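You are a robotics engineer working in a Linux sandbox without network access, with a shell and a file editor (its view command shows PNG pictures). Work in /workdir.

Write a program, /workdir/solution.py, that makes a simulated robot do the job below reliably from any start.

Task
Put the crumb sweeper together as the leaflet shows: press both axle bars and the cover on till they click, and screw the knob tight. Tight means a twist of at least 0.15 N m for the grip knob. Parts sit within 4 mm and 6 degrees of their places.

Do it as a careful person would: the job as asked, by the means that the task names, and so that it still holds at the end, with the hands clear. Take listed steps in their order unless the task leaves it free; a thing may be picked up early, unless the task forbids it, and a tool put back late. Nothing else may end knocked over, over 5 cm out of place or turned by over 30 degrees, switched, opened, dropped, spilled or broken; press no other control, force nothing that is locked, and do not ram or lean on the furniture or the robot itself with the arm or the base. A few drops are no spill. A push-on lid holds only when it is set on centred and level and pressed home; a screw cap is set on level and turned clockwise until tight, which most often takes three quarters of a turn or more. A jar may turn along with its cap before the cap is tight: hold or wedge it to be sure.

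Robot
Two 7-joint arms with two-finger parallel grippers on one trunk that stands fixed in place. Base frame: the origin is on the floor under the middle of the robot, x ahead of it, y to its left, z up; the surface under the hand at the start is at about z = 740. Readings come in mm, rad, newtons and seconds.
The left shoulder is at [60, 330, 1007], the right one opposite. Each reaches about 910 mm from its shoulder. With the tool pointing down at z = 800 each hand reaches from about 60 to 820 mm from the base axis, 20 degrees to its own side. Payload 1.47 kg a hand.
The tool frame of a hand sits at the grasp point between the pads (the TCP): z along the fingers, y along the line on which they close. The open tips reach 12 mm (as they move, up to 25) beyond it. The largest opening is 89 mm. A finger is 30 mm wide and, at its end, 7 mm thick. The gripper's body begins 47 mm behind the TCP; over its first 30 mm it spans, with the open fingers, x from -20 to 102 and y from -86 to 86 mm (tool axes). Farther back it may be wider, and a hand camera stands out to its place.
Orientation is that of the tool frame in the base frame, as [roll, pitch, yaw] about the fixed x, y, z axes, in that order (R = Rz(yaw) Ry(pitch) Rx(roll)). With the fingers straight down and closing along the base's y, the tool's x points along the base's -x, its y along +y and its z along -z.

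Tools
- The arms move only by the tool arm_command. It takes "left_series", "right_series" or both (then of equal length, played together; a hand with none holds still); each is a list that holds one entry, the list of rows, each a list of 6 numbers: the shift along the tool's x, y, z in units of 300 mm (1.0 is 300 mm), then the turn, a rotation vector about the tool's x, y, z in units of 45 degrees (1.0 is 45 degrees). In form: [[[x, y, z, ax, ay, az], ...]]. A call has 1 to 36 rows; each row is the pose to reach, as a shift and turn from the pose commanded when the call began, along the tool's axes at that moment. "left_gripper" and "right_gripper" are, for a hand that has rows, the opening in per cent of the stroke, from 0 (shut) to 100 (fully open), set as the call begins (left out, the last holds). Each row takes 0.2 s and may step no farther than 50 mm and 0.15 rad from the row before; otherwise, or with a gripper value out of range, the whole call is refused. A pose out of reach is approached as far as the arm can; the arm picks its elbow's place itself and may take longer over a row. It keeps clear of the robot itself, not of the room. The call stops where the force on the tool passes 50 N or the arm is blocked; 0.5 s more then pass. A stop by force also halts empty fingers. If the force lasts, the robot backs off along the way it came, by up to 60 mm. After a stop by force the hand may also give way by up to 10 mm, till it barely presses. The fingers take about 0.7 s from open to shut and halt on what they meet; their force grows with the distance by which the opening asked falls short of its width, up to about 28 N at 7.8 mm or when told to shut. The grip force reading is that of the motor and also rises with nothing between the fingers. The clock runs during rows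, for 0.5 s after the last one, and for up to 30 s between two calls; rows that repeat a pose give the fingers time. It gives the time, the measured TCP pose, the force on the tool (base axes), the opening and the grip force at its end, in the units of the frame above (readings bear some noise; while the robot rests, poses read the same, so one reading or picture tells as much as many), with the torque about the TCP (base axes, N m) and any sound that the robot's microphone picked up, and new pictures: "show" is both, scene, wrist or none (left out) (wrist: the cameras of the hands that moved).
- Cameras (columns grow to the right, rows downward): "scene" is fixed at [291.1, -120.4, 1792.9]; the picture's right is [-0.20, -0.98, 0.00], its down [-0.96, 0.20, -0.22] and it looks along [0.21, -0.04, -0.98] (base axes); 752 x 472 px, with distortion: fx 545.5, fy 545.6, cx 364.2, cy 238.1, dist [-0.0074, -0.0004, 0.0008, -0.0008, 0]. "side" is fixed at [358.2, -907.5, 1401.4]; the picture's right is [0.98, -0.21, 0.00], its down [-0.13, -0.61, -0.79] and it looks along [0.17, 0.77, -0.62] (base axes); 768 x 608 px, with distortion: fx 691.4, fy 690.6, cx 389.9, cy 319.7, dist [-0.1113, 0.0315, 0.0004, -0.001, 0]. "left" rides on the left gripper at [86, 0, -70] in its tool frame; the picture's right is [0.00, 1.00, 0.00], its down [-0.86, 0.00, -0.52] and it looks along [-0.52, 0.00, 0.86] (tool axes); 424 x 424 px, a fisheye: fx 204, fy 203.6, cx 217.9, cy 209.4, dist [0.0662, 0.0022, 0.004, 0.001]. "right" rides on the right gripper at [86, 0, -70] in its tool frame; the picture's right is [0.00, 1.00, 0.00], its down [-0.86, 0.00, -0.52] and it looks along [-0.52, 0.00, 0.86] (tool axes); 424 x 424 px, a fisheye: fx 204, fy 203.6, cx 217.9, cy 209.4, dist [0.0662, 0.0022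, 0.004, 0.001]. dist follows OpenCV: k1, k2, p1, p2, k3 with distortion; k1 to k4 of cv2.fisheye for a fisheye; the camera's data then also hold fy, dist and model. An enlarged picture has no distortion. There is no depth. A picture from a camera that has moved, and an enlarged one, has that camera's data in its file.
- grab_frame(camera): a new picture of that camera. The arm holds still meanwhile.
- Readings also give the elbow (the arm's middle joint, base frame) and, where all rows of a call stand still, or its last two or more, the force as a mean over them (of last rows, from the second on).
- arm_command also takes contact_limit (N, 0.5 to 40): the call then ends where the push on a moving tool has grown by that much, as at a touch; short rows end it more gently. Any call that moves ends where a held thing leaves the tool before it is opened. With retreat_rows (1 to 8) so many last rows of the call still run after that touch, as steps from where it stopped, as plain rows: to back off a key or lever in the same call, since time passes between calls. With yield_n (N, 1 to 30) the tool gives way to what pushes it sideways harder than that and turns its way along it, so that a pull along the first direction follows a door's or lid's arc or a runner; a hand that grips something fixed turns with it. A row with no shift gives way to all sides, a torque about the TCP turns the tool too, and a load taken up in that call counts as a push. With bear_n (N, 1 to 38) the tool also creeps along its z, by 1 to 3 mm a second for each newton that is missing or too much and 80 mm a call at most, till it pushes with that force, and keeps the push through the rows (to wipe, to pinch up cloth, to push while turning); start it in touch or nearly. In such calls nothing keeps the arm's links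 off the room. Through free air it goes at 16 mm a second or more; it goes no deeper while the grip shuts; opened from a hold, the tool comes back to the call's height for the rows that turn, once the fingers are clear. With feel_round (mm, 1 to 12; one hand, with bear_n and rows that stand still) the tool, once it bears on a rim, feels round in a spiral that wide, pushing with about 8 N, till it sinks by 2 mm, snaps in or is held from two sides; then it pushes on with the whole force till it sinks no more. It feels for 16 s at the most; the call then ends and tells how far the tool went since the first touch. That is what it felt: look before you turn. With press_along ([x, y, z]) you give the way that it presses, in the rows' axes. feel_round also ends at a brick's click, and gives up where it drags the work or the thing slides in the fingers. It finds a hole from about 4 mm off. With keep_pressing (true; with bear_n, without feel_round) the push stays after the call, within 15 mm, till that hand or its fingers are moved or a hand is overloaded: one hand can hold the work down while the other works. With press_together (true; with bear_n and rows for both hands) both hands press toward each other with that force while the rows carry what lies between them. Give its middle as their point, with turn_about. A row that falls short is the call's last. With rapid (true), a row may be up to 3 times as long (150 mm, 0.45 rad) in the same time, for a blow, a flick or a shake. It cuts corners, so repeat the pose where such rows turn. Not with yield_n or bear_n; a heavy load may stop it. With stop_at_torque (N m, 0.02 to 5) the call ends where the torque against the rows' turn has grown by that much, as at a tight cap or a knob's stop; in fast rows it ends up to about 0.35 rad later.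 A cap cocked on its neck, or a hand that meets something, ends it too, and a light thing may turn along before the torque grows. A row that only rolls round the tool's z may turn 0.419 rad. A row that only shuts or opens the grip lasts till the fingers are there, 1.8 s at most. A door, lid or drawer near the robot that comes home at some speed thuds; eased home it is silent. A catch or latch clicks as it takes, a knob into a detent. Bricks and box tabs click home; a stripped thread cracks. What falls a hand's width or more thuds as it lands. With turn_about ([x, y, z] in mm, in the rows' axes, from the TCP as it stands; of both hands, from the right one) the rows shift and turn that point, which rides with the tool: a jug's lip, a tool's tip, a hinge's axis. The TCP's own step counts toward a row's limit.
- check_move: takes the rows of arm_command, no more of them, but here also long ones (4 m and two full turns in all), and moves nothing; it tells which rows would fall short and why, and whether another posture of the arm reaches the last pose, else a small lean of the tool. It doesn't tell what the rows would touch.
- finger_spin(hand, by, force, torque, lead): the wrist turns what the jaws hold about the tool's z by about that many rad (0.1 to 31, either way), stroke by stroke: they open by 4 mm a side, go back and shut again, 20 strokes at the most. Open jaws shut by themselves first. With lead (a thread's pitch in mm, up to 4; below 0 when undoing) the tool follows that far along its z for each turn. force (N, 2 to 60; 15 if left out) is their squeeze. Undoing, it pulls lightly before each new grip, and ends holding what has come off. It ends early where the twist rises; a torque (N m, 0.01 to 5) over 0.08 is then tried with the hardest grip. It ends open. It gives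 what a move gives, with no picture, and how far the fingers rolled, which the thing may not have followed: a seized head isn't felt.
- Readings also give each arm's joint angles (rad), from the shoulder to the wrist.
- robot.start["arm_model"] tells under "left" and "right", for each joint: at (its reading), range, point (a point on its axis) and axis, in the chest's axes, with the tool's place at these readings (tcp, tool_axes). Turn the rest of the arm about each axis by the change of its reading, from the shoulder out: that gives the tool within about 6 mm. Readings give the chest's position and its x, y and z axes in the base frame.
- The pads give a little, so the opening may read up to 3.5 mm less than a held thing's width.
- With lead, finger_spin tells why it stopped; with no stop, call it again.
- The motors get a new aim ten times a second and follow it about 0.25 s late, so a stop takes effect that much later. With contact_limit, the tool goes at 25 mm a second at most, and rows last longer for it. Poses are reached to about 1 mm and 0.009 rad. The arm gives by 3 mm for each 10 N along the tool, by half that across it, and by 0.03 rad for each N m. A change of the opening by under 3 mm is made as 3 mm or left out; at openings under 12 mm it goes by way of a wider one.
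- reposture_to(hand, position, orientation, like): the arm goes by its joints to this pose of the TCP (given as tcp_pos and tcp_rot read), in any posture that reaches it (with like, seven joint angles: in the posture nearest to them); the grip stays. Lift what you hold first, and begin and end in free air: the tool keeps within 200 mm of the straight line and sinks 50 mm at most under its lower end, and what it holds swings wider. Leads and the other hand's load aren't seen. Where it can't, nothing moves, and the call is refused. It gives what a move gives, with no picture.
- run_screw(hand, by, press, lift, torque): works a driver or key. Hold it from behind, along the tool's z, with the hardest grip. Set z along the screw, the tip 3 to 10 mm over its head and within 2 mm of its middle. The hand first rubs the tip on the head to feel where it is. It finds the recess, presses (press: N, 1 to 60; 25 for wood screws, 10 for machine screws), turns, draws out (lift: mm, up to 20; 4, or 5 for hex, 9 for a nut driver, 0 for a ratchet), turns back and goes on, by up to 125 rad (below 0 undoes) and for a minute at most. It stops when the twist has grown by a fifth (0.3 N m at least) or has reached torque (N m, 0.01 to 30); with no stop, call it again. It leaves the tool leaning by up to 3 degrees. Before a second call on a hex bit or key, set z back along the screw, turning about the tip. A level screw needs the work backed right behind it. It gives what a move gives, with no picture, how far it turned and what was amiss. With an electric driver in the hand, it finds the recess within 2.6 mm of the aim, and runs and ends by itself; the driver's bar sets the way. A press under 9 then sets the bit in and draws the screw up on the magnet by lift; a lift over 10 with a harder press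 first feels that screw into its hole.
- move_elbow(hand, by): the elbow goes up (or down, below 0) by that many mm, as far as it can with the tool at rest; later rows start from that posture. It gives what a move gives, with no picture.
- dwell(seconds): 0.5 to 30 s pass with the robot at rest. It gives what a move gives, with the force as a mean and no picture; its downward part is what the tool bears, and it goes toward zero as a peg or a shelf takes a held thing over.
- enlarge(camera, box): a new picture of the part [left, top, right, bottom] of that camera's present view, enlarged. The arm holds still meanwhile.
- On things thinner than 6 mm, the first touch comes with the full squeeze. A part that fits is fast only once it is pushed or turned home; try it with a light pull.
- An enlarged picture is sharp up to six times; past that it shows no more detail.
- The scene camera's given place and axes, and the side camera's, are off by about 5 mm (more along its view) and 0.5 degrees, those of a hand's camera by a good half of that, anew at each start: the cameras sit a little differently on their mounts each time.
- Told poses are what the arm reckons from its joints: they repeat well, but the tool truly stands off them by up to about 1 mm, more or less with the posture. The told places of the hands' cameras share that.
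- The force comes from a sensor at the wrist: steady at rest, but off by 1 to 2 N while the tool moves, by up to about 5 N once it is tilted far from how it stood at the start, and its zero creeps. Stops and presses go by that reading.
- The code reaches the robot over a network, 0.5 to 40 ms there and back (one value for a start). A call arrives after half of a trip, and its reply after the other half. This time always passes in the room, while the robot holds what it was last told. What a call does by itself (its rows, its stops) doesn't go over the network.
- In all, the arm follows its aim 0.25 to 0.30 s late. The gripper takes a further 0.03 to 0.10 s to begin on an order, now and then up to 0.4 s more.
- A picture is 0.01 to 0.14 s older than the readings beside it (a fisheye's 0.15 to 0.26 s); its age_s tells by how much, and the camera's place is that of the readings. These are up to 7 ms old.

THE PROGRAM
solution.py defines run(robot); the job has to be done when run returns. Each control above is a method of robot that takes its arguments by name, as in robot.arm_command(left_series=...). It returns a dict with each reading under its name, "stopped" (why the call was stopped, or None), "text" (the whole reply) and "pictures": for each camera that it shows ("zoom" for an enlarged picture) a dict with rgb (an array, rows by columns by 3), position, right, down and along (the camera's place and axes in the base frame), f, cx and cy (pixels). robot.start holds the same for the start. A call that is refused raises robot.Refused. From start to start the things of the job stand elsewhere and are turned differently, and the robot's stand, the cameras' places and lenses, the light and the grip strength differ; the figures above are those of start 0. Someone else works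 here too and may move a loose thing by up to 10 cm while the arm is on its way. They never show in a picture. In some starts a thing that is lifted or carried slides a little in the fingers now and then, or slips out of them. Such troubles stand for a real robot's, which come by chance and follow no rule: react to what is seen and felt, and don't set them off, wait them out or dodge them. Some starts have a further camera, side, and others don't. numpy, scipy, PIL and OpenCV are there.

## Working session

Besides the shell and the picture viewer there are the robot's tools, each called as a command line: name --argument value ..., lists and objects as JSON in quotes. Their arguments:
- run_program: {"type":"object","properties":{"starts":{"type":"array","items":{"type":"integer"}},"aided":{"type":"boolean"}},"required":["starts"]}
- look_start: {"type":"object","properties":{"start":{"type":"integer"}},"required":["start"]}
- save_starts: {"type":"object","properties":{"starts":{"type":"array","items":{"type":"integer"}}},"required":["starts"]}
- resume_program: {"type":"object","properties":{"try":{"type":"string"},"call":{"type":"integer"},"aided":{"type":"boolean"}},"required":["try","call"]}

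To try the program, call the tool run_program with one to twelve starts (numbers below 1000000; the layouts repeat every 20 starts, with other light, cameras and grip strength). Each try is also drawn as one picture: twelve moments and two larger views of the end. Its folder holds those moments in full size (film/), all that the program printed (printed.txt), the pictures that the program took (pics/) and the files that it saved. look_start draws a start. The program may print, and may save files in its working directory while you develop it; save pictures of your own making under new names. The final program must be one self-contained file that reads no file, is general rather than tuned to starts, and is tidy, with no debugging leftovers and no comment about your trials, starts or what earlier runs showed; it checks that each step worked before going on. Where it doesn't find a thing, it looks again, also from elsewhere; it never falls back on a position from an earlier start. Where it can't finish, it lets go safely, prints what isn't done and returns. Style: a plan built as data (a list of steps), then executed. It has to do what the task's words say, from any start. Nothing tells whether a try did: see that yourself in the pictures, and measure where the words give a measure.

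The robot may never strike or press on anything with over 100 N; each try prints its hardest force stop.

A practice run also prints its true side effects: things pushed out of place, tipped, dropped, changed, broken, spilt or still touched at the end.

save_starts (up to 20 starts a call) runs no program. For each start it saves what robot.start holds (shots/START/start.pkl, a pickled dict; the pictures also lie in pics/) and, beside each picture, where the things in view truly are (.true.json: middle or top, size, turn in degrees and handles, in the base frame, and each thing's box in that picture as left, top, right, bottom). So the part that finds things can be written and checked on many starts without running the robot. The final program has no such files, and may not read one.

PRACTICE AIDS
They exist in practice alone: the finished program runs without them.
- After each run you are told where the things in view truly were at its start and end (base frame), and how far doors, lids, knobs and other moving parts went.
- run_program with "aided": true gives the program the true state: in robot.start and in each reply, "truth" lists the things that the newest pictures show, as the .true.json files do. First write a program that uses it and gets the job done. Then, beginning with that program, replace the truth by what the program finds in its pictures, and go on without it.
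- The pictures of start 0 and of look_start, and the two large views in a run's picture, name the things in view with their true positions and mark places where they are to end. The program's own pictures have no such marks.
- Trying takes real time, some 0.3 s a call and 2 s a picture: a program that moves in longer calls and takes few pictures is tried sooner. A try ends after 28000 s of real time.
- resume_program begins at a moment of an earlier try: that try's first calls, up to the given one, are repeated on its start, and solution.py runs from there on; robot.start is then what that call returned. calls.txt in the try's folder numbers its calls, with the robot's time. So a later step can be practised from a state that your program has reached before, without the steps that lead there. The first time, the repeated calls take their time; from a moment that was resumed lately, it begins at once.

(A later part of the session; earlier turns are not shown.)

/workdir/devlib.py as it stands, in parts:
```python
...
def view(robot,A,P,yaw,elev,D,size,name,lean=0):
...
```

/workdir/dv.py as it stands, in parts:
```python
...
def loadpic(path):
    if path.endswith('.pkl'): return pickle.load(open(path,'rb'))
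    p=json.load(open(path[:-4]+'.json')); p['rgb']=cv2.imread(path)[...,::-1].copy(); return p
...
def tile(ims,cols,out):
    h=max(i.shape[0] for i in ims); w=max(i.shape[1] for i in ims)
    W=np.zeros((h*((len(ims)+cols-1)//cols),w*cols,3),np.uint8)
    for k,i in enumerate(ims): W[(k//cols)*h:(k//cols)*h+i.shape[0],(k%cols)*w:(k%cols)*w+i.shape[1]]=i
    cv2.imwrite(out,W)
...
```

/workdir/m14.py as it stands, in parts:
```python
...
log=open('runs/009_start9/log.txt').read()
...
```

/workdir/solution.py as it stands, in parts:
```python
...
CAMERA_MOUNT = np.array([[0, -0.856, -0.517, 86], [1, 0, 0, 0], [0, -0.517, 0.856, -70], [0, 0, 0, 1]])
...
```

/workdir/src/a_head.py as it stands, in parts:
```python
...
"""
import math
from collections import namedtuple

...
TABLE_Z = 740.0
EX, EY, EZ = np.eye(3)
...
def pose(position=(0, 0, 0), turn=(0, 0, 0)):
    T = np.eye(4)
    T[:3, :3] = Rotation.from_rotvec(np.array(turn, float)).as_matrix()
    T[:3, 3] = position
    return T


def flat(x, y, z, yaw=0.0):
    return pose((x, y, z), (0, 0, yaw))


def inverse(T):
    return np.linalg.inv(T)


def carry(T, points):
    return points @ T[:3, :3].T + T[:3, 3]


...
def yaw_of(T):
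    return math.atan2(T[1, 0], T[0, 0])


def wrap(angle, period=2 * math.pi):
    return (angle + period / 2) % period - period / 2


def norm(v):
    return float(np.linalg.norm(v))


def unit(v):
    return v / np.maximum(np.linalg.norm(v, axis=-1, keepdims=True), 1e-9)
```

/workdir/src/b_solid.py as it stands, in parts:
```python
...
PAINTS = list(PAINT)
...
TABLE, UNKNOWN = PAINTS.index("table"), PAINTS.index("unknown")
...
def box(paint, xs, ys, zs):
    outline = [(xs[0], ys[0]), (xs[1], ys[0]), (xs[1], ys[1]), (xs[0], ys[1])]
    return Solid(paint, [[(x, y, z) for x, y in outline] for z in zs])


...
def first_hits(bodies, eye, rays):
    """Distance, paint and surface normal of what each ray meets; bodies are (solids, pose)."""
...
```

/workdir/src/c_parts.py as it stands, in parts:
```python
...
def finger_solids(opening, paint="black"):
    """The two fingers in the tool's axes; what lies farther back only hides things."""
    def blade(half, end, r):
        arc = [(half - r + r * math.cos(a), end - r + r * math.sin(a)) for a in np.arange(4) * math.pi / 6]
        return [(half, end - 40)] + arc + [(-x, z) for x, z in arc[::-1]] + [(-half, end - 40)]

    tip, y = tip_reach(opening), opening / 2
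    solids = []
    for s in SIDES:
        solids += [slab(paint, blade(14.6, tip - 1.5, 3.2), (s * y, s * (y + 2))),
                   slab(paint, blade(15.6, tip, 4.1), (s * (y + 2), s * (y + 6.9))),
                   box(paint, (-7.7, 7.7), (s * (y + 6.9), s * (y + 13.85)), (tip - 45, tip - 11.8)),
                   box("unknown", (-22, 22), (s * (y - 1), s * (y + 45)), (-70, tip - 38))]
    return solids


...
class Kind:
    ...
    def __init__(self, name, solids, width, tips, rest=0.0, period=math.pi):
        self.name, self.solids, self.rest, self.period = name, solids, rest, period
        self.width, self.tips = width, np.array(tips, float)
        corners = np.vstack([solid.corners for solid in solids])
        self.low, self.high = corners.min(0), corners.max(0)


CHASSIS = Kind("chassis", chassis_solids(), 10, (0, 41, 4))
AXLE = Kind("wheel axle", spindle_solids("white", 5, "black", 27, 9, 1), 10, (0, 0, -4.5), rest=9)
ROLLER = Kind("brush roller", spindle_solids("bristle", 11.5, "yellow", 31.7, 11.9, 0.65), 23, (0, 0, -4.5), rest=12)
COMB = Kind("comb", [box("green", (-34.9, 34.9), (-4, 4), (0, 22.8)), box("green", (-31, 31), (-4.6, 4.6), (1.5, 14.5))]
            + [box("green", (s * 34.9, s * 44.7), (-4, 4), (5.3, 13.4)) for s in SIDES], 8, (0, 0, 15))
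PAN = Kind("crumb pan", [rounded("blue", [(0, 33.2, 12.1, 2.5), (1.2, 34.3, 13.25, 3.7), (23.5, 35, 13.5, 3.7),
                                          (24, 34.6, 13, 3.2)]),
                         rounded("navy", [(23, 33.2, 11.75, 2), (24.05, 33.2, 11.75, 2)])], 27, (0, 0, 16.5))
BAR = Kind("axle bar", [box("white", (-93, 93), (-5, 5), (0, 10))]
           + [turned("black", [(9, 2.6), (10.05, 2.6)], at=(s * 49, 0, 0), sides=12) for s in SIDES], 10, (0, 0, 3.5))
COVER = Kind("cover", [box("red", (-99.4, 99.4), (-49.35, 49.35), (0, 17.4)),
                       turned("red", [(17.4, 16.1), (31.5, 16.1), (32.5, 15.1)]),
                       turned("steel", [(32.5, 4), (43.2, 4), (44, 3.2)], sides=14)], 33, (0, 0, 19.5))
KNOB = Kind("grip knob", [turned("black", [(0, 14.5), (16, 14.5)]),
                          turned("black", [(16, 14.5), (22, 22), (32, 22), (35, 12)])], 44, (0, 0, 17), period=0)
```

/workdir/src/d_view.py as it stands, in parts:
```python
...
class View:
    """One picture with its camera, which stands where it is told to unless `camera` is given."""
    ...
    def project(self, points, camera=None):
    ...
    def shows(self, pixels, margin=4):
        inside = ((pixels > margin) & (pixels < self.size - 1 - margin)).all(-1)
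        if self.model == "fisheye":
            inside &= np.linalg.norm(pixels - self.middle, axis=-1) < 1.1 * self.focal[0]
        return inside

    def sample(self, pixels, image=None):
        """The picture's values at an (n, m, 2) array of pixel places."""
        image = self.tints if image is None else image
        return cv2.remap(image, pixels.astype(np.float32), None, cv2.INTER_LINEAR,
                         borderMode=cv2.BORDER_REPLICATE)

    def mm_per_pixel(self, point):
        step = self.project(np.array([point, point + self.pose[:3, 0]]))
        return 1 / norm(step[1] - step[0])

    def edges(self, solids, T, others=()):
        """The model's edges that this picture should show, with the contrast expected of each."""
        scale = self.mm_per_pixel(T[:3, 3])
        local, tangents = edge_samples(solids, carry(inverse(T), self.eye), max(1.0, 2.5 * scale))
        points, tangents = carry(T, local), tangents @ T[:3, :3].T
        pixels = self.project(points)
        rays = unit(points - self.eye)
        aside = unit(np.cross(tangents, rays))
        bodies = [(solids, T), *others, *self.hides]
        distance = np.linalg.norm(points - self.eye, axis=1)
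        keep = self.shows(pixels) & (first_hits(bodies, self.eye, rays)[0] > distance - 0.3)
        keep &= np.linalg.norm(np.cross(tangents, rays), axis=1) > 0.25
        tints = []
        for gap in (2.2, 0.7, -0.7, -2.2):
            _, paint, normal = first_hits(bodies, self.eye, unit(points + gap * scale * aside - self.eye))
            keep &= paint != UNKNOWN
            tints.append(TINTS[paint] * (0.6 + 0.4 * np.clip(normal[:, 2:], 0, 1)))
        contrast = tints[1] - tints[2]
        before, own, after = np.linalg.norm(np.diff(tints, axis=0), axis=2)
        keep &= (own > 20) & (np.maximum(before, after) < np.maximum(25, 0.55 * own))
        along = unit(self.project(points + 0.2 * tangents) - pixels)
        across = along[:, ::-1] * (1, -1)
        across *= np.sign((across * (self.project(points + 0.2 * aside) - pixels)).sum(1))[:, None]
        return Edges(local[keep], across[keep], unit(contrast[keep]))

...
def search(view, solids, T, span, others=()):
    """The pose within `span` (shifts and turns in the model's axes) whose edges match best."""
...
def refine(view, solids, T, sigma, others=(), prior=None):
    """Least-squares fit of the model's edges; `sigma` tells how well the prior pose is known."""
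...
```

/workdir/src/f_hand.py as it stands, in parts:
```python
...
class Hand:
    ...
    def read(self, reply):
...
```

View /workdir/v/a.png

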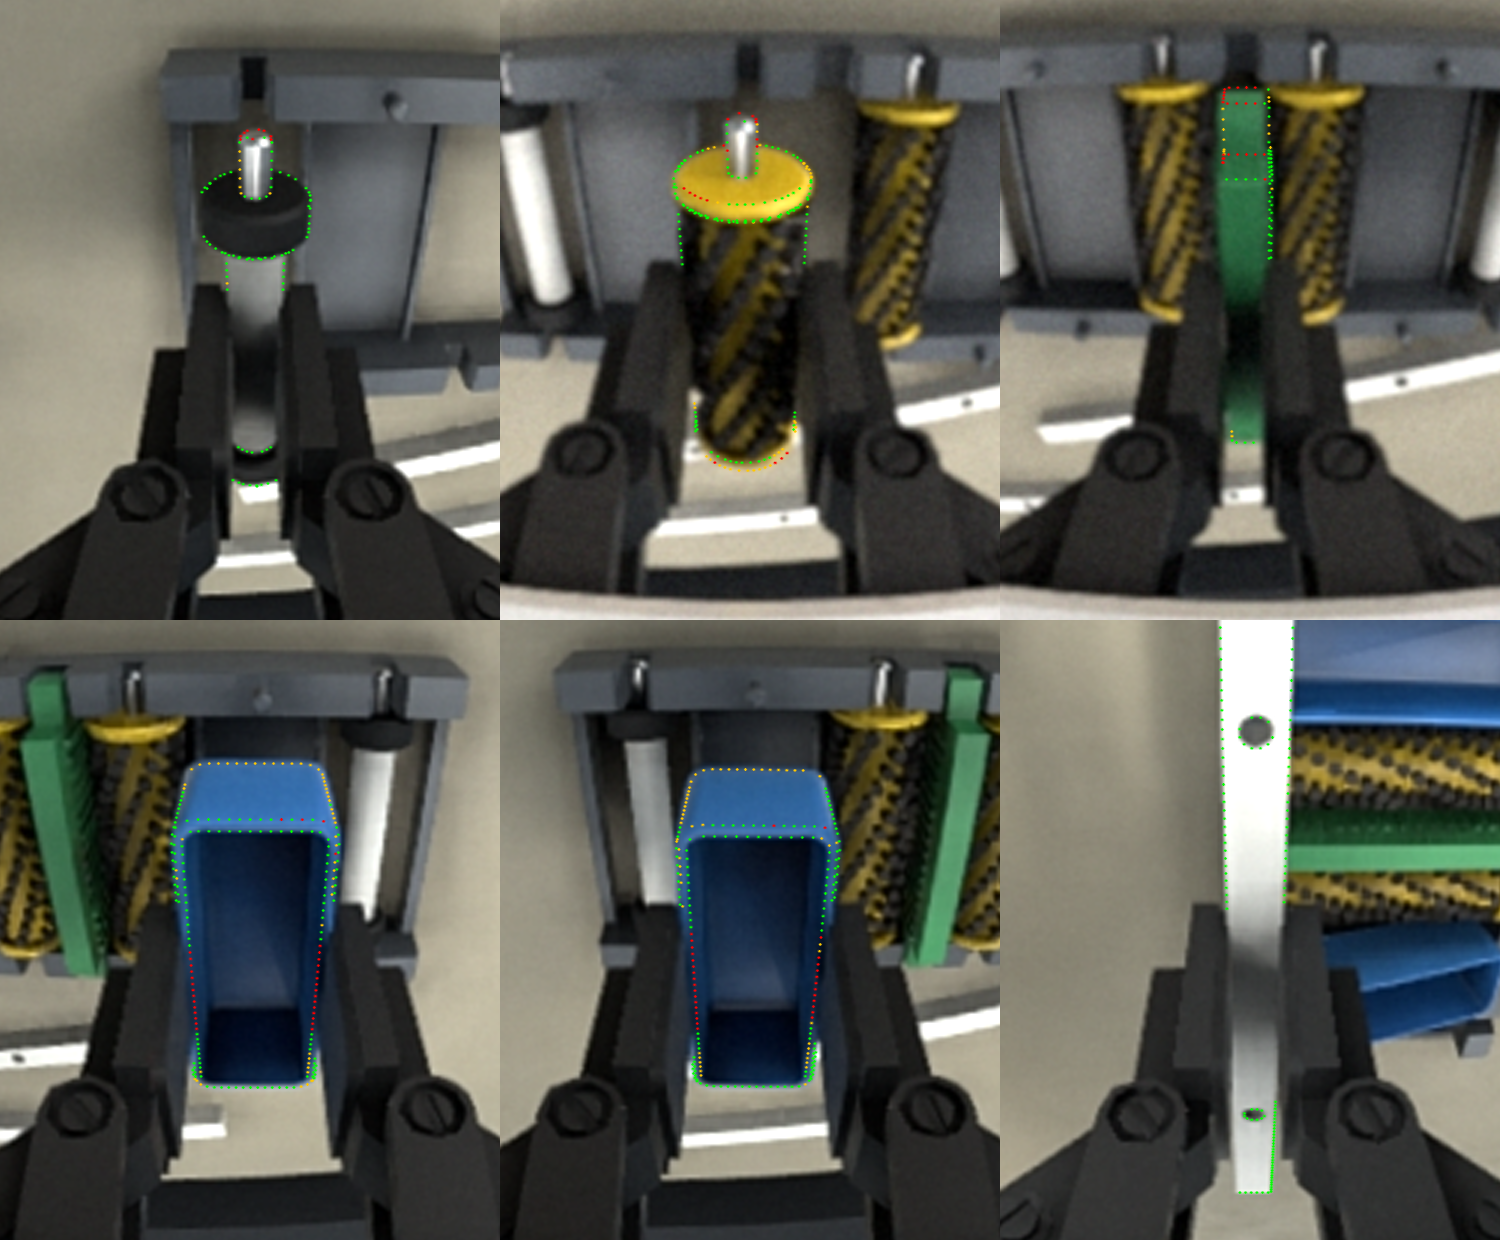

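```bash
cd /workdir; python3 - <<'E'
p='/workdir/src/d_view.py'; s=open(p).read()
s=s.replace('''        along = unit(self.project(points + 0.2 * tangents)''','''        contrast[np.linalg.norm(contrast[:, 1:], axis=1) > 35, 0] *= 0.3
        along = unit(self.project(points + 0.2 * tangents)''')
open(p,'w').write(s)
E
python3 m14.py | sed -n 3,7p
cat >> dv.py <<'E'

NAMES={'wheel axle':AXLE,'brush roller':ROLLER,'brush comb':COMB,'crumb pan':PAN,'axle bar':BAR,'sweeper cover':COVER,'grip knob':KNOB,'sweeper chassis':CHASSIS}
def truepose(t):
    k=NAMES[t['name']]; return k,flat(*t['centre'][:2],740+k.rest,math.radians(t['yaw']+(90 if k in(AXLE,ROLLER,COMB,PAN) else 0)))
def allthings(s):
    out={}
    for c in ('scene','side','left','right'):
        try: L=json.load(open(f'/workdir/shots/{s}/pics/000_{c}.true.json'))['things']
        except FileNotFoundError: continue
        for t in L: out[(t['name'],tuple(t['centre']))]=t
    return list(out.values())
E
cat > m16.py <<'E'
exec(open('dv.py').read())
import collections
stat=collections.defaultdict(list); tabs=[]
for s in range(20):
  for cam in ('scene','left','right'):
    v=View(loadpic(f'shots/{s}/pics/000_{cam}.png'))
    X,Y=np.meshgrid(np.arange(230,800,4.),np.arange(-560,420,4.)); px=v.project(np.stack([X,Y,X*0+740],-1)); ok=v.shows(px)
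    rgb=v.sample(px,v.rgb)[ok].astype(float)+6
    F=np.c_[np.log(rgb.mean(1)),np.log(rgb[:,0]/rgb[:,1]),np.log(rgb[:,2]/rgb[:,1])]
    for t in json.load(open(f'shots/{s}/pics/000_{cam}.true.json'))['things']:
        if t['name'] not in NAMES: continue
        k,T=truepose(t)
        if v.mm_per_pixel(T[:3,3])>2.6: continue
        f=refine(v,k.solids,search(v,k.solids,T,[14,14,0,0,0,.02]),np.array([5,5,.1,.001,.001,.02]))
        if f.support<0.75 or f.count<20: continue
        a=np.stack(np.meshgrid(np.arange(k.low[0]-22,k.high[0]+22,1.5),np.arange(k.low[1]-22,k.high[1]+22,1.5),[0]),-1).reshape(-1,3); P=carry(f.pose,a)
        paint=first_hits([(k.solids,f.pose)],v.eye,unit(P-v.eye))[1]; c=v.sample(v.project(P)[:,None],v.rgb)[:,0].astype(float)+6
        G=np.c_[np.log(c.mean(1)),np.log(c[:,0]/c[:,1]),np.log(c[:,2]/c[:,1])]
        tb=np.median(G[paint==0],0); tabs.append((s,cam,*tb))
        for p in set(paint):
            stat[k.name,PAINTS[p]].append((np.median(G[paint==p],0)-tb,np.std(G[paint==p],0)))
for k in sorted(stat):
    m=np.array([a for a,b in stat[k]]); print(k,len(m),'mean',m.mean(0),'sd',m.std(0),'min',m.min(0),'max',m.max(0),'within',np.mean([b for a,b in stat[k]],0))
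d=collections.defaultdict(list)
for s,c,*t in tabs: d[s,c].append(t)
A=np.array([np.mean(x,0) for x in d.values()]); print('table',A.mean(0),A.std(0),A.min(0),A.max(0),'within pic',np.mean([np.std(x,0) for x in d.values()],0),np.max([np.ptp(x,axis=0) for x in d.values()],0))
E
time python3 m16.py
```

```text
2 | brush roller pre [ 2.54  0.61 20.5 ] 0.92 | [ 1.54 -0.02] 0.82 (free z [ 0.96 21.4 ] 0.84) | [ 1.54 -0.02] 0.85 (free z [ 1.21 20.99] 0.88)
3 | brush roller pre [ 0.81 -1.49 21.1 ] 0.86 | [0.76 0.08] 0.79 (free z [-0.26 22.82] 0.82) | [0.78 0.1 ] 0.77 (free z [-0.05 22.49] 0.82)
4 | comb pre [ 0.54 -0.92 40.2 ] 0.95 | [1.34 0.83] 0.60 (free z [ 0.75 40.72] 0.65) | [0.94 0.55] 0.51 (free z [ 0.73 40.56] 0.51)
5 | crumb pan pre [ 1.22  2.18 40.4 ] 0.84 | [1.66 0.06] 0.67 (free z [ 1.63 40.37] 0.66) | [1.52 0.05] 0.62 (free z [ 1.37 40.65] 0.61)
6 | crumb pan pre [-0.71 -0.18 42.1 ] 0.76 | [-0.47  0.04] 0.65 (free z [-0.41 41.96] 0.65) | [-0.59  0.01] 0.65 (free z [-0.19 41.47] 0.66)
('axle bar', 'black') 89 mean [ 0.07 -0.04  0.08] sd [0.13 0.01 0.01] min [-0.35 -0.06  0.05] max [ 0.28 -0.02  0.1 ] within [0.18 0.01 0.01]
('axle bar', 'table') 89 mean [0. 0. 0.] sd [0. 0. 0.] min [0. 0. 0.] max [0. 0. 0.] within [0.13 0.01 0.02]
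('axle bar', 'white') 89 mean [ 0.48 -0.03  0.08] sd [0.05 0.   0.  ] min [ 0.31 -0.04  0.07] max [ 0.59 -0.02  0.1 ] within [0.18 0.01 0.01]
('brush roller', 'bristle') 77 mean [-0.63  0.1  -0.53] sd [0.09 0.01 0.05] min [-0.87  0.09 -0.68] max [-0.45  0.11 -0.41] within [0.32 0.04 0.26]
('brush roller', 'steel') 77 mean [-0.07 -0.   -0.02] sd [0.15 0.02 0.08] min [-0.57 -0.03 -0.33] max [0.19 0.06 0.06] within [0.17 0.03 0.15]
('brush roller', 'table') 77 mean [0. 0. 0.] sd [0. 0. 0.] min [0. 0. 0.] max [0. 0. 0.] within [0.16 0.02 0.03]
('brush roller', 'yellow') 77 mean [-0.16  0.09 -0.51] sd [0.1  0.01 0.1 ] min [-0.42  0.06 -0.76] max [ 0.07  0.12 -0.33] within [0.18 0.02 0.2 ]
('chassis', 'grey') 40 mean [-0.42 -0.07  0.14] sd [0.06 0.01 0.01] min [-0.52 -0.08  0.12] max [-0.2  -0.05  0.16] within [0.24 0.03 0.04]
('chassis', 'table') 40 mean [0. 0. 0.] sd [0. 0. 0.] min [0. 0. 0.] max [0. 0. 0.] within [0.17 0.01 0.02]
('comb', 'green') 37 mean [-0.35 -0.51 -0.22] sd [0.17 0.05 0.02] min [-0.83 -0.6  -0.26] max [-0.14 -0.39 -0.17] within [0.2  0.14 0.06]
('comb', 'table') 37 mean [0. 0. 0.] sd [0. 0. 0.] min [0. 0. 0.] max [0. 0. 0.] within [0.14 0.04 0.03]
('cover', 'red') 25 mean [-0.18  0.76  0.07] sd [0.12 0.18 0.02] min [-0.34  0.15  0.  ] max [0.13 1.   0.09] within [0.24 0.23 0.03]
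('cover', 'steel') 25 mean [0.04 0.17 0.12] sd [0.23 0.07 0.02] min [-0.75  0.07  0.01] max [0.29 0.4  0.15] within [0.2  0.12 0.01]
('cover', 'table') 25 mean [0. 0. 0.] sd [0. 0. 0.] min [0. 0. 0.] max [0. 0. 0.] within [0.22 0.08 0.03]
('crumb pan', 'blue') 74 mean [-0.34 -0.38  0.4 ] sd [0.07 0.09 0.05] min [-0.51 -0.6   0.31] max [-0.21 -0.24  0.51] within [0.13 0.15 0.1 ]
('crumb pan', 'navy') 74 mean [-0.64 -0.62  0.54] sd [0.09 0.11 0.04] min [-0.83 -0.87  0.4 ] max [-0.4  -0.29  0.62] within [0.16 0.16 0.07]
('crumb pan', 'table') 74 mean [0. 0. 0.] sd [0. 0. 0.] min [0. 0. 0.] max [0. 0. 0.] within [0.11 0.03 0.05]
('grip knob', 'black') 36 mean [-0.75 -0.05  0.12] sd [0.15 0.01 0.02] min [-1.01 -0.07  0.01] max [-0.06 -0.01  0.14] within [0.3  0.03 0.05]
('grip knob', 'table') 36 mean [0. 0. 0.] sd [0. 0. 0.] min [0. 0. 0.] max [0. 0. 0.] within [0.16 0.01 0.02]
('wheel axle', 'black') 90 mean [-0.92 -0.03  0.06] sd [0.14 0.01 0.02] min [-1.17 -0.08  0.01] max [-0.61 -0.01  0.1 ] within [0.35 0.03 0.05]
('wheel axle', 'steel') 90 mean [-0.06 -0.03  0.08] sd [0.13 0.01 0.01] min [-0.36 -0.06  0.03] max [ 0.37 -0.01  0.1 ] within [0.19 0.01 0.02]
('wheel axle', 'table') 90 mean [0. 0. 0.] sd [0. 0. 0.] min [0. 0. 0.] max [0. 0. 0.] within [0.13 0.01 0.02]
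('wheel axle', 'white') 90 mean [ 0.33 -0.03  0.08] sd [0.05 0.   0.01] min [ 0.22 -0.04  0.07] max [ 0.46 -0.02  0.09] within [0.16 0.01 0.01]
table [ 4.64  0.01 -0.1 ] [0.11 0.03 0.03] [ 4.43 -0.05 -0.15] [ 5.01  0.07 -0.02] within pic [0.07 0.   0.01] [0.76 0.05 0.13]
real	0m15.624s
user	0m15.432s
sys	0m0.400s
```

```bash
cd /workdir; cat > src/e_find.py <<'E'


# ---------------------------------------------------------------- finding things by colour

PLAN_STEP = 2.0
PLAN_POINTS = np.stack(np.meshgrid(np.arange(150, 960, PLAN_STEP), np.arange(-680, 520, PLAN_STEP),
                                   [TABLE_Z + 10]), -1)[:, :, 0]
# Bounds of log brightness, log(red / green) and log(blue / green), each against the table's.
SHADES = {"table": [((-0.6, -0.06, -0.08), (0.3, 0.06, 0.045))],
          "white": [((0.12, -0.1, 0.03), (2, 0.05, 0.2))],
          "dark": [((-4, -0.2, 0.06), (-0.1, 0.06, 0.28)), ((-4, -0.2, -0.12), (-0.5, 0.1, 0.28))],
          "yellow": [((-4, 0.0, -3), (1, 0.3, -0.15))],
          "green": [((-4, -3, -0.6), (1, -0.18, -0.05))],
          "blue": [((-4, -3, 0.25), (1, -0.15, 3))],
          "red": [((-4, 0.3, -0.2), (1, 3, 0.4))]}
SHADE_OF = {"grey": "dark", "black": "dark", "navy": "blue", "bristle": "yellow"}
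LEVEL = np.array([5, 5, 0.1, 0.001, 0.001, 0.1])


class PlanView:
    """A picture spread out on the table and sorted into shades."""

    def __init__(self, view):
        self.view = view
        pixels = view.project(PLAN_POINTS)
        rays = unit(PLAN_POINTS - view.eye)
        seen = view.shows(pixels) & (rays[..., 2] < -0.5)
        seen[seen] = np.isinf(first_hits(view.hides, view.eye, rays[seen])[0])
        blur = max(0.5, 0.4 * PLAN_STEP / view.mm_per_pixel(np.median(PLAN_POINTS[seen], 0)))
        rgb = view.sample(pixels, cv2.GaussianBlur(view.rgb.astype(np.float32), (0, 0), blur)) + 6
        colour = np.log(np.dstack([rgb.mean(2), rgb[..., 0] / rgb[..., 1], rgb[..., 2] / rgb[..., 1]]))
        hue = np.array([0.01, -0.1])
        for spread in (0.12, 0.05, 0.04):
            bare = seen & (np.abs(colour[..., 1:] - hue).max(2) < spread) & (colour[..., 0] > 3.7)
            hue = np.median(colour[bare, 1:], 0) if bare.any() else hue
        sums = cv2.blur(np.dstack([colour[..., 0] * bare, bare]), (75, 75))
        usual = np.median(colour[bare, 0]) if bare.any() else 4.6
        colour[..., 0] -= (sums[..., 0] + 0.02 * usual) / (sums[..., 1] + 0.02)
        colour[..., 1:] -= hue
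        self.maps = {shade: (seen & np.any([cv2.inRange(colour, *b) for b in bounds], 0)).astype(np.float32)
                     for shade, bounds in SHADES.items()}

    def candidates(self, kind, allowed):
        """Poses at which the shades lie as they do on the part and on the table around it."""
        best, angle = np.zeros((2, *allowed.shape), np.float32)
        for yaw in np.arange(0, kind.period or 0.01, min(0.2, 8 / kind.high[0])):
            cover = [np.maximum(cv2.filter2D(self.maps[shade], -1, mask / mask.sum(), borderType=cv2.BORDER_CONSTANT), 0)
                     for shade, mask in stencils(kind, yaw).items()]
            score = np.prod(cover, 0) ** (2 / len(cover)) * allowed
            angle[score > best] = yaw
            best = np.maximum(best, score)
        for _ in range(4):
            spot = np.unravel_index(best.argmax(), best.shape)
            if best[spot] < 0.25:
                return
            T = flat(*PLAN_POINTS[spot][:2], TABLE_Z + kind.rest, angle[spot])
            yield T, best[spot]
            best[kind.gap(T, PLAN_POINTS) < 12] = 0

    def find(self, kind, allowed):
        """Poses of such parts, the surest first."""
        found = []
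        for T, score in self.candidates(kind, allowed):
            T = search(self.view, kind.solids, T, (14, 14, 0, 0, 0, 0.2 if kind.period else 0))
            fit = refine(self.view, kind.solids, T, LEVEL)
            if fit.support > 0.5 and score * fit.support > 0.25:
                found.append((score * fit.support, fit.pose))
        return [T for _, T in sorted(found, key=lambda f: -f[0])]

    def leaflet(self):
        """Outline of the standing leaflet as it covers the plan, or None."""
        paper = cv2.morphologyEx(self.maps["white"].astype(np.uint8), cv2.MORPH_CLOSE, np.ones((3, 3)))
        paper[PLAN_POINTS[..., 0] < 560] = 0
        filled = np.zeros_like(paper)
        cv2.drawContours(filled, cv2.findContours(paper, cv2.RETR_EXTERNAL, cv2.CHAIN_APPROX_SIMPLE)[0], -1, 1, -1)
        filled = cv2.morphologyEx(filled, cv2.MORPH_OPEN, np.ones((13, 13)))
        blobs = [c for c in cv2.findContours(filled, cv2.RETR_EXTERNAL, cv2.CHAIN_APPROX_SIMPLE)[0]
                 if cv2.contourArea(c) * PLAN_STEP ** 2 > 12000]
        if not blobs:
            return None
        columns, rows = cv2.convexHull(max(blobs, key=cv2.contourArea))[:, 0].T
        return PLAN_POINTS[rows, columns, :2].astype(np.float32)


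@functools.lru_cache(maxsize=None)
def stencils(kind, yaw):
    """Where each shade shows when the part is seen from straight above, and a rim of table round it."""
    half = math.ceil((norm(kind.high[:2]) + 14) / PLAN_STEP)
    line = np.arange(-half, half + 1) * PLAN_STEP
    points = np.stack(np.meshgrid(line, line, [0]), -1).reshape(-1, 3)
    eye = 1e4 * EZ
    paint = first_hits([(kind.solids, flat(0, 0, 0, yaw))], eye, unit(points - eye))[1].reshape(len(line), -1)
    shade = np.array([SHADE_OF.get(name, name) for name in PAINTS])[paint]
    away = cv2.distanceTransform((paint == TABLE).astype(np.uint8), cv2.DIST_L2, 3) * PLAN_STEP
    masks = {name: shade == name for name in SHADES if (shade == name).sum() > 0.1 * (paint != TABLE).sum()}
    masks["table"] = (away > 5) & (away < 13)
    return {name: mask.astype(np.float32) for name, mask in masks.items()}
E
python3 - <<'E'
p='/workdir/src/c_parts.py'; s=open(p).read()
s=s.replace('''        self.low, self.high = corners.min(0), corners.max(0)
''','''        self.low, self.high = corners.min(0), corners.max(0)

    def gap(self, T, points):
        """Distance of these points from the part's outline on the table."""
        local = np.abs(carry(inverse(flat(*T[:3, 3], yaw_of(T))), points)[..., :2])
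        return np.linalg.norm(np.maximum(local - self.high[:2], 0), axis=-1)
''')
s=s.replace('''                   box("unknown", (-22, 22), (s * (y - 1), s * (y + 45)), (-70, tip - 38))]
    return solids''','''                   box("unknown", (-22, 22), (s * (y - 1), s * (y + 45)), (-70, tip - 38))]
    return solids + [box("unknown", (-30, 35), (-90, 90), (-200, -47))]''')
open(p,'w').write(s)
p='/workdir/src/a_head.py'; s=open(p).read()
open(p,'w').write(s.replace("import math\n","import functools\nimport math\n"))
E
cat > m17.py <<'E'
exec(open('dv.py').read())
cam=sys.argv[1]; ims=[]
for s in map(int,sys.argv[2:]) if len(sys.argv)>2 else range(20):
    try: p=loadpic(f'shots/{s}/pics/000_{cam}.png')
    except FileNotFoundError: continue
    v=View(p)
    if cam in('left','right'): v.hides=[(finger_solids(89,'unknown'),v.pose@inverse(CAMERA_MOUNT))]
    t0=time.time(); pv=PlanView(v); TR=[truepose(t) for t in allthings(s) if t['name'] in NAMES]
    L=pv.leaflet(); allowed=np.ones(PLAN_POINTS.shape[:2],bool)
    if L is not None:
        m=np.zeros(allowed.shape,np.uint8); cv2.fillConvexPoly(m,((L-PLAN_POINTS[0,0,:2])/2).astype(np.int32),1); allowed=m==0
    im=np.zeros((*allowed.shape,3),np.uint8)
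    for k,c in dict(table=(90,110,110),white=(255,255,255),dark=(70,30,70),yellow=(0,200,220),green=(0,200,0),blue=(255,80,0),red=(0,0,255)).items(): im[pv.maps[k]>0]=c
    if L is not None: cv2.polylines(im,[((L-PLAN_POINTS[0,0,:2])/2).astype(np.int32)],True,(255,0,255),2)
    out=[]
    for k in (CHASSIS,COVER,BAR,PAN,ROLLER,AXLE,COMB,KNOB):
        F=pv.find(k,allowed); tr=[T for kk,T in TR if kk is k]; o=''
        for T in F:
            d=min([(norm(T[:2,3]-U[:2,3]),abs(wrap(yaw_of(T)-yaw_of(U),math.pi))) for U in tr],default=(999,0))
            o+=' %d/%d'%(d[0],math.degrees(d[1]) if k.period else 0) if d[0]<25 else ' FALSE(%d,%d)'%tuple(T[:2,3])
            cv2.circle(im,tuple(((T[:2,3]-PLAN_POINTS[0,0,:2])/2).astype(int)),12,(0,255,0) if d[0]<25 else (0,0,255),1)
            allowed&=k.gap(T,PLAN_POINTS)>0
        for U in tr:
            if not any(norm(T[:2,3]-U[:2,3])<25 for T in F): o+=' miss'; cv2.drawMarker(im,tuple(((U[:2,3]-PLAN_POINTS[0,0,:2])/2).astype(int)),(255,255,0),cv2.MARKER_TILTED_CROSS,14)
        out.append(k.name.split()[-1]+o)
    print(s,'%.1fs'%(time.time()-t0),' | '.join(out)); im=np.ascontiguousarray(im.transpose(1,0,2)[::-1,::-1]); cv2.putText(im,str(s),(4,20),0,.7,(0,255,255),2); ims.append(cv2.resize(im,None,fx=.75,fy=.75,interpolation=cv2.INTER_AREA))
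tile(ims,4,'v/a.png')
E
python3 m17.py scene
```

```text
0 7.6s chassis 9/0 | cover miss | bar 8/0 9/0 | pan 9/0 7/1 | roller 9/0 7/0 | axle 6/0 8/0 | comb miss | knob 9/0 FALSE(407,-324)
1 6.7s chassis 7/0 | cover miss | bar 6/0 miss | pan 8/0 miss | roller 5/0 5/0 | axle 6/0 miss | comb 5/1 | knob 8/0 FALSE(444,-189)
2 7.1s chassis 7/0 | cover 8/0 | bar 6/0 6/0 | pan 3/0 5/1 | roller 6/0 5/0 | axle 4/0 7/0 | comb 5/0 | knob 8/0 FALSE(379,494) FALSE(631,-107)
3 6.5s chassis 13/0 | cover miss | bar 14/0 FALSE(385,-171) miss | pan 13/0 13/1 | roller 14/0 13/0 | axle 14/0 15/1 | comb 13/0 | knob 12/0 FALSE(392,385) FALSE(514,289)
4 6.9s chassis 6/0 | cover miss | bar 6/0 5/0 | pan 5/0 5/0 | roller 6/0 miss | axle 5/0 6/0 | comb miss | knob FALSE(438,318) FALSE(497,-171) miss
5 7.6s chassis 4/0 | cover miss | bar 5/0 4/0 | pan 4/0 4/0 | roller 4/0 4/0 | axle 4/0 5/0 | comb 5/0 | knob 3/0
6 7.8s chassis 9/0 | cover 9/0 | bar 9/0 10/0 | pan 10/0 13/1 | roller 10/0 10/0 | axle 11/0 11/0 | comb 13/0 | knob 8/0 FALSE(911,-514)
7 6.4s chassis 6/0 | cover miss | bar 6/0 6/0 FALSE(553,-611) | pan 4/0 6/0 | roller 7/0 5/0 | axle 5/0 5/0 | comb FALSE(586,355) miss | knob 6/0 FALSE(382,427) FALSE(365,-254)
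8 6.2s chassis miss | cover miss | bar FALSE(503,329) miss miss | pan 11/0 9/0 | roller miss miss | axle miss miss | comb miss | knob miss
9 7.3s chassis 5/0 | cover 5/0 | bar 5/0 5/0 | pan 4/0 miss | roller 5/0 5/0 | axle 5/0 4/0 | comb 4/0 | knob FALSE(497,-213) miss
10 8.0s chassis 9/0 | cover 10/0 | bar 8/0 9/0 | pan 8/0 7/0 | roller 8/0 6/0 | axle 8/0 9/0 | comb 6/0 | knob miss
11 7.9s chassis 8/0 | cover miss | bar 12/0 11/0 | pan 10/0 18/0 | roller 13/0 10/0 | axle 11/0 8/1 | comb 12/0 | knob 10/0
12 7.5s chassis 2/0 | cover 3/0 | bar 1/0 FALSE(386,-240) miss | pan 0/0 2/1 | roller 3/0 miss | axle 2/0 2/0 | comb 3/0 | knob FALSE(510,110) 3/0
13 7.7s chassis 4/0 | cover 3/0 | bar 4/0 4/0 | pan 5/1 4/0 | roller 4/0 6/0 | axle 4/0 4/0 | comb 6/0 | knob 2/0 FALSE(322,376)
14 8.1s chassis 2/0 | cover 20/0 | bar 2/0 FALSE(437,-571) miss | pan 2/0 4/0 | roller 3/0 3/0 | axle 1/0 3/0 | comb 1/0 | knob FALSE(465,170) miss
15 7.1s chassis 5/0 | cover miss | bar 4/0 4/0 FALSE(408,-35) | pan 5/0 5/0 | roller 4/0 miss | axle 4/0 miss | comb 5/0 | knob FALSE(487,185) FALSE(464,-305) miss
16 7.6s chassis 5/0 | cover miss | bar 5/0 5/0 | pan 4/0 3/0 | roller 4/0 5/0 | axle 5/0 miss | comb 4/0 | knob FALSE(472,353) 6/0 FALSE(438,-142) FALSE(584,252)
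17 7.0s chassis 9/0 | cover 10/0 | bar 7/0 FALSE(462,-612) miss | pan 9/0 8/0 | roller 8/0 7/0 | axle 7/0 7/0 | comb 8/0 | knob 8/0 FALSE(436,264) FALSE(552,172)
18 7.0s chassis 18/1 | cover miss | bar 18/0 18/0 | pan 17/0 16/0 | roller 15/0 16/0 | axle 16/1 14/0 | comb 16/1 | knob 18/0 FALSE(385,-144)
19 6.6s chassis miss | cover 3/0 | bar 4/0 4/0 | pan 4/0 FALSE(562,154) miss | roller 3/0 5/0 | axle 6/0 4/0 | comb 6/0 | knob FALSE(375,255) FALSE(587,-107) FALSE(503,158) miss
```

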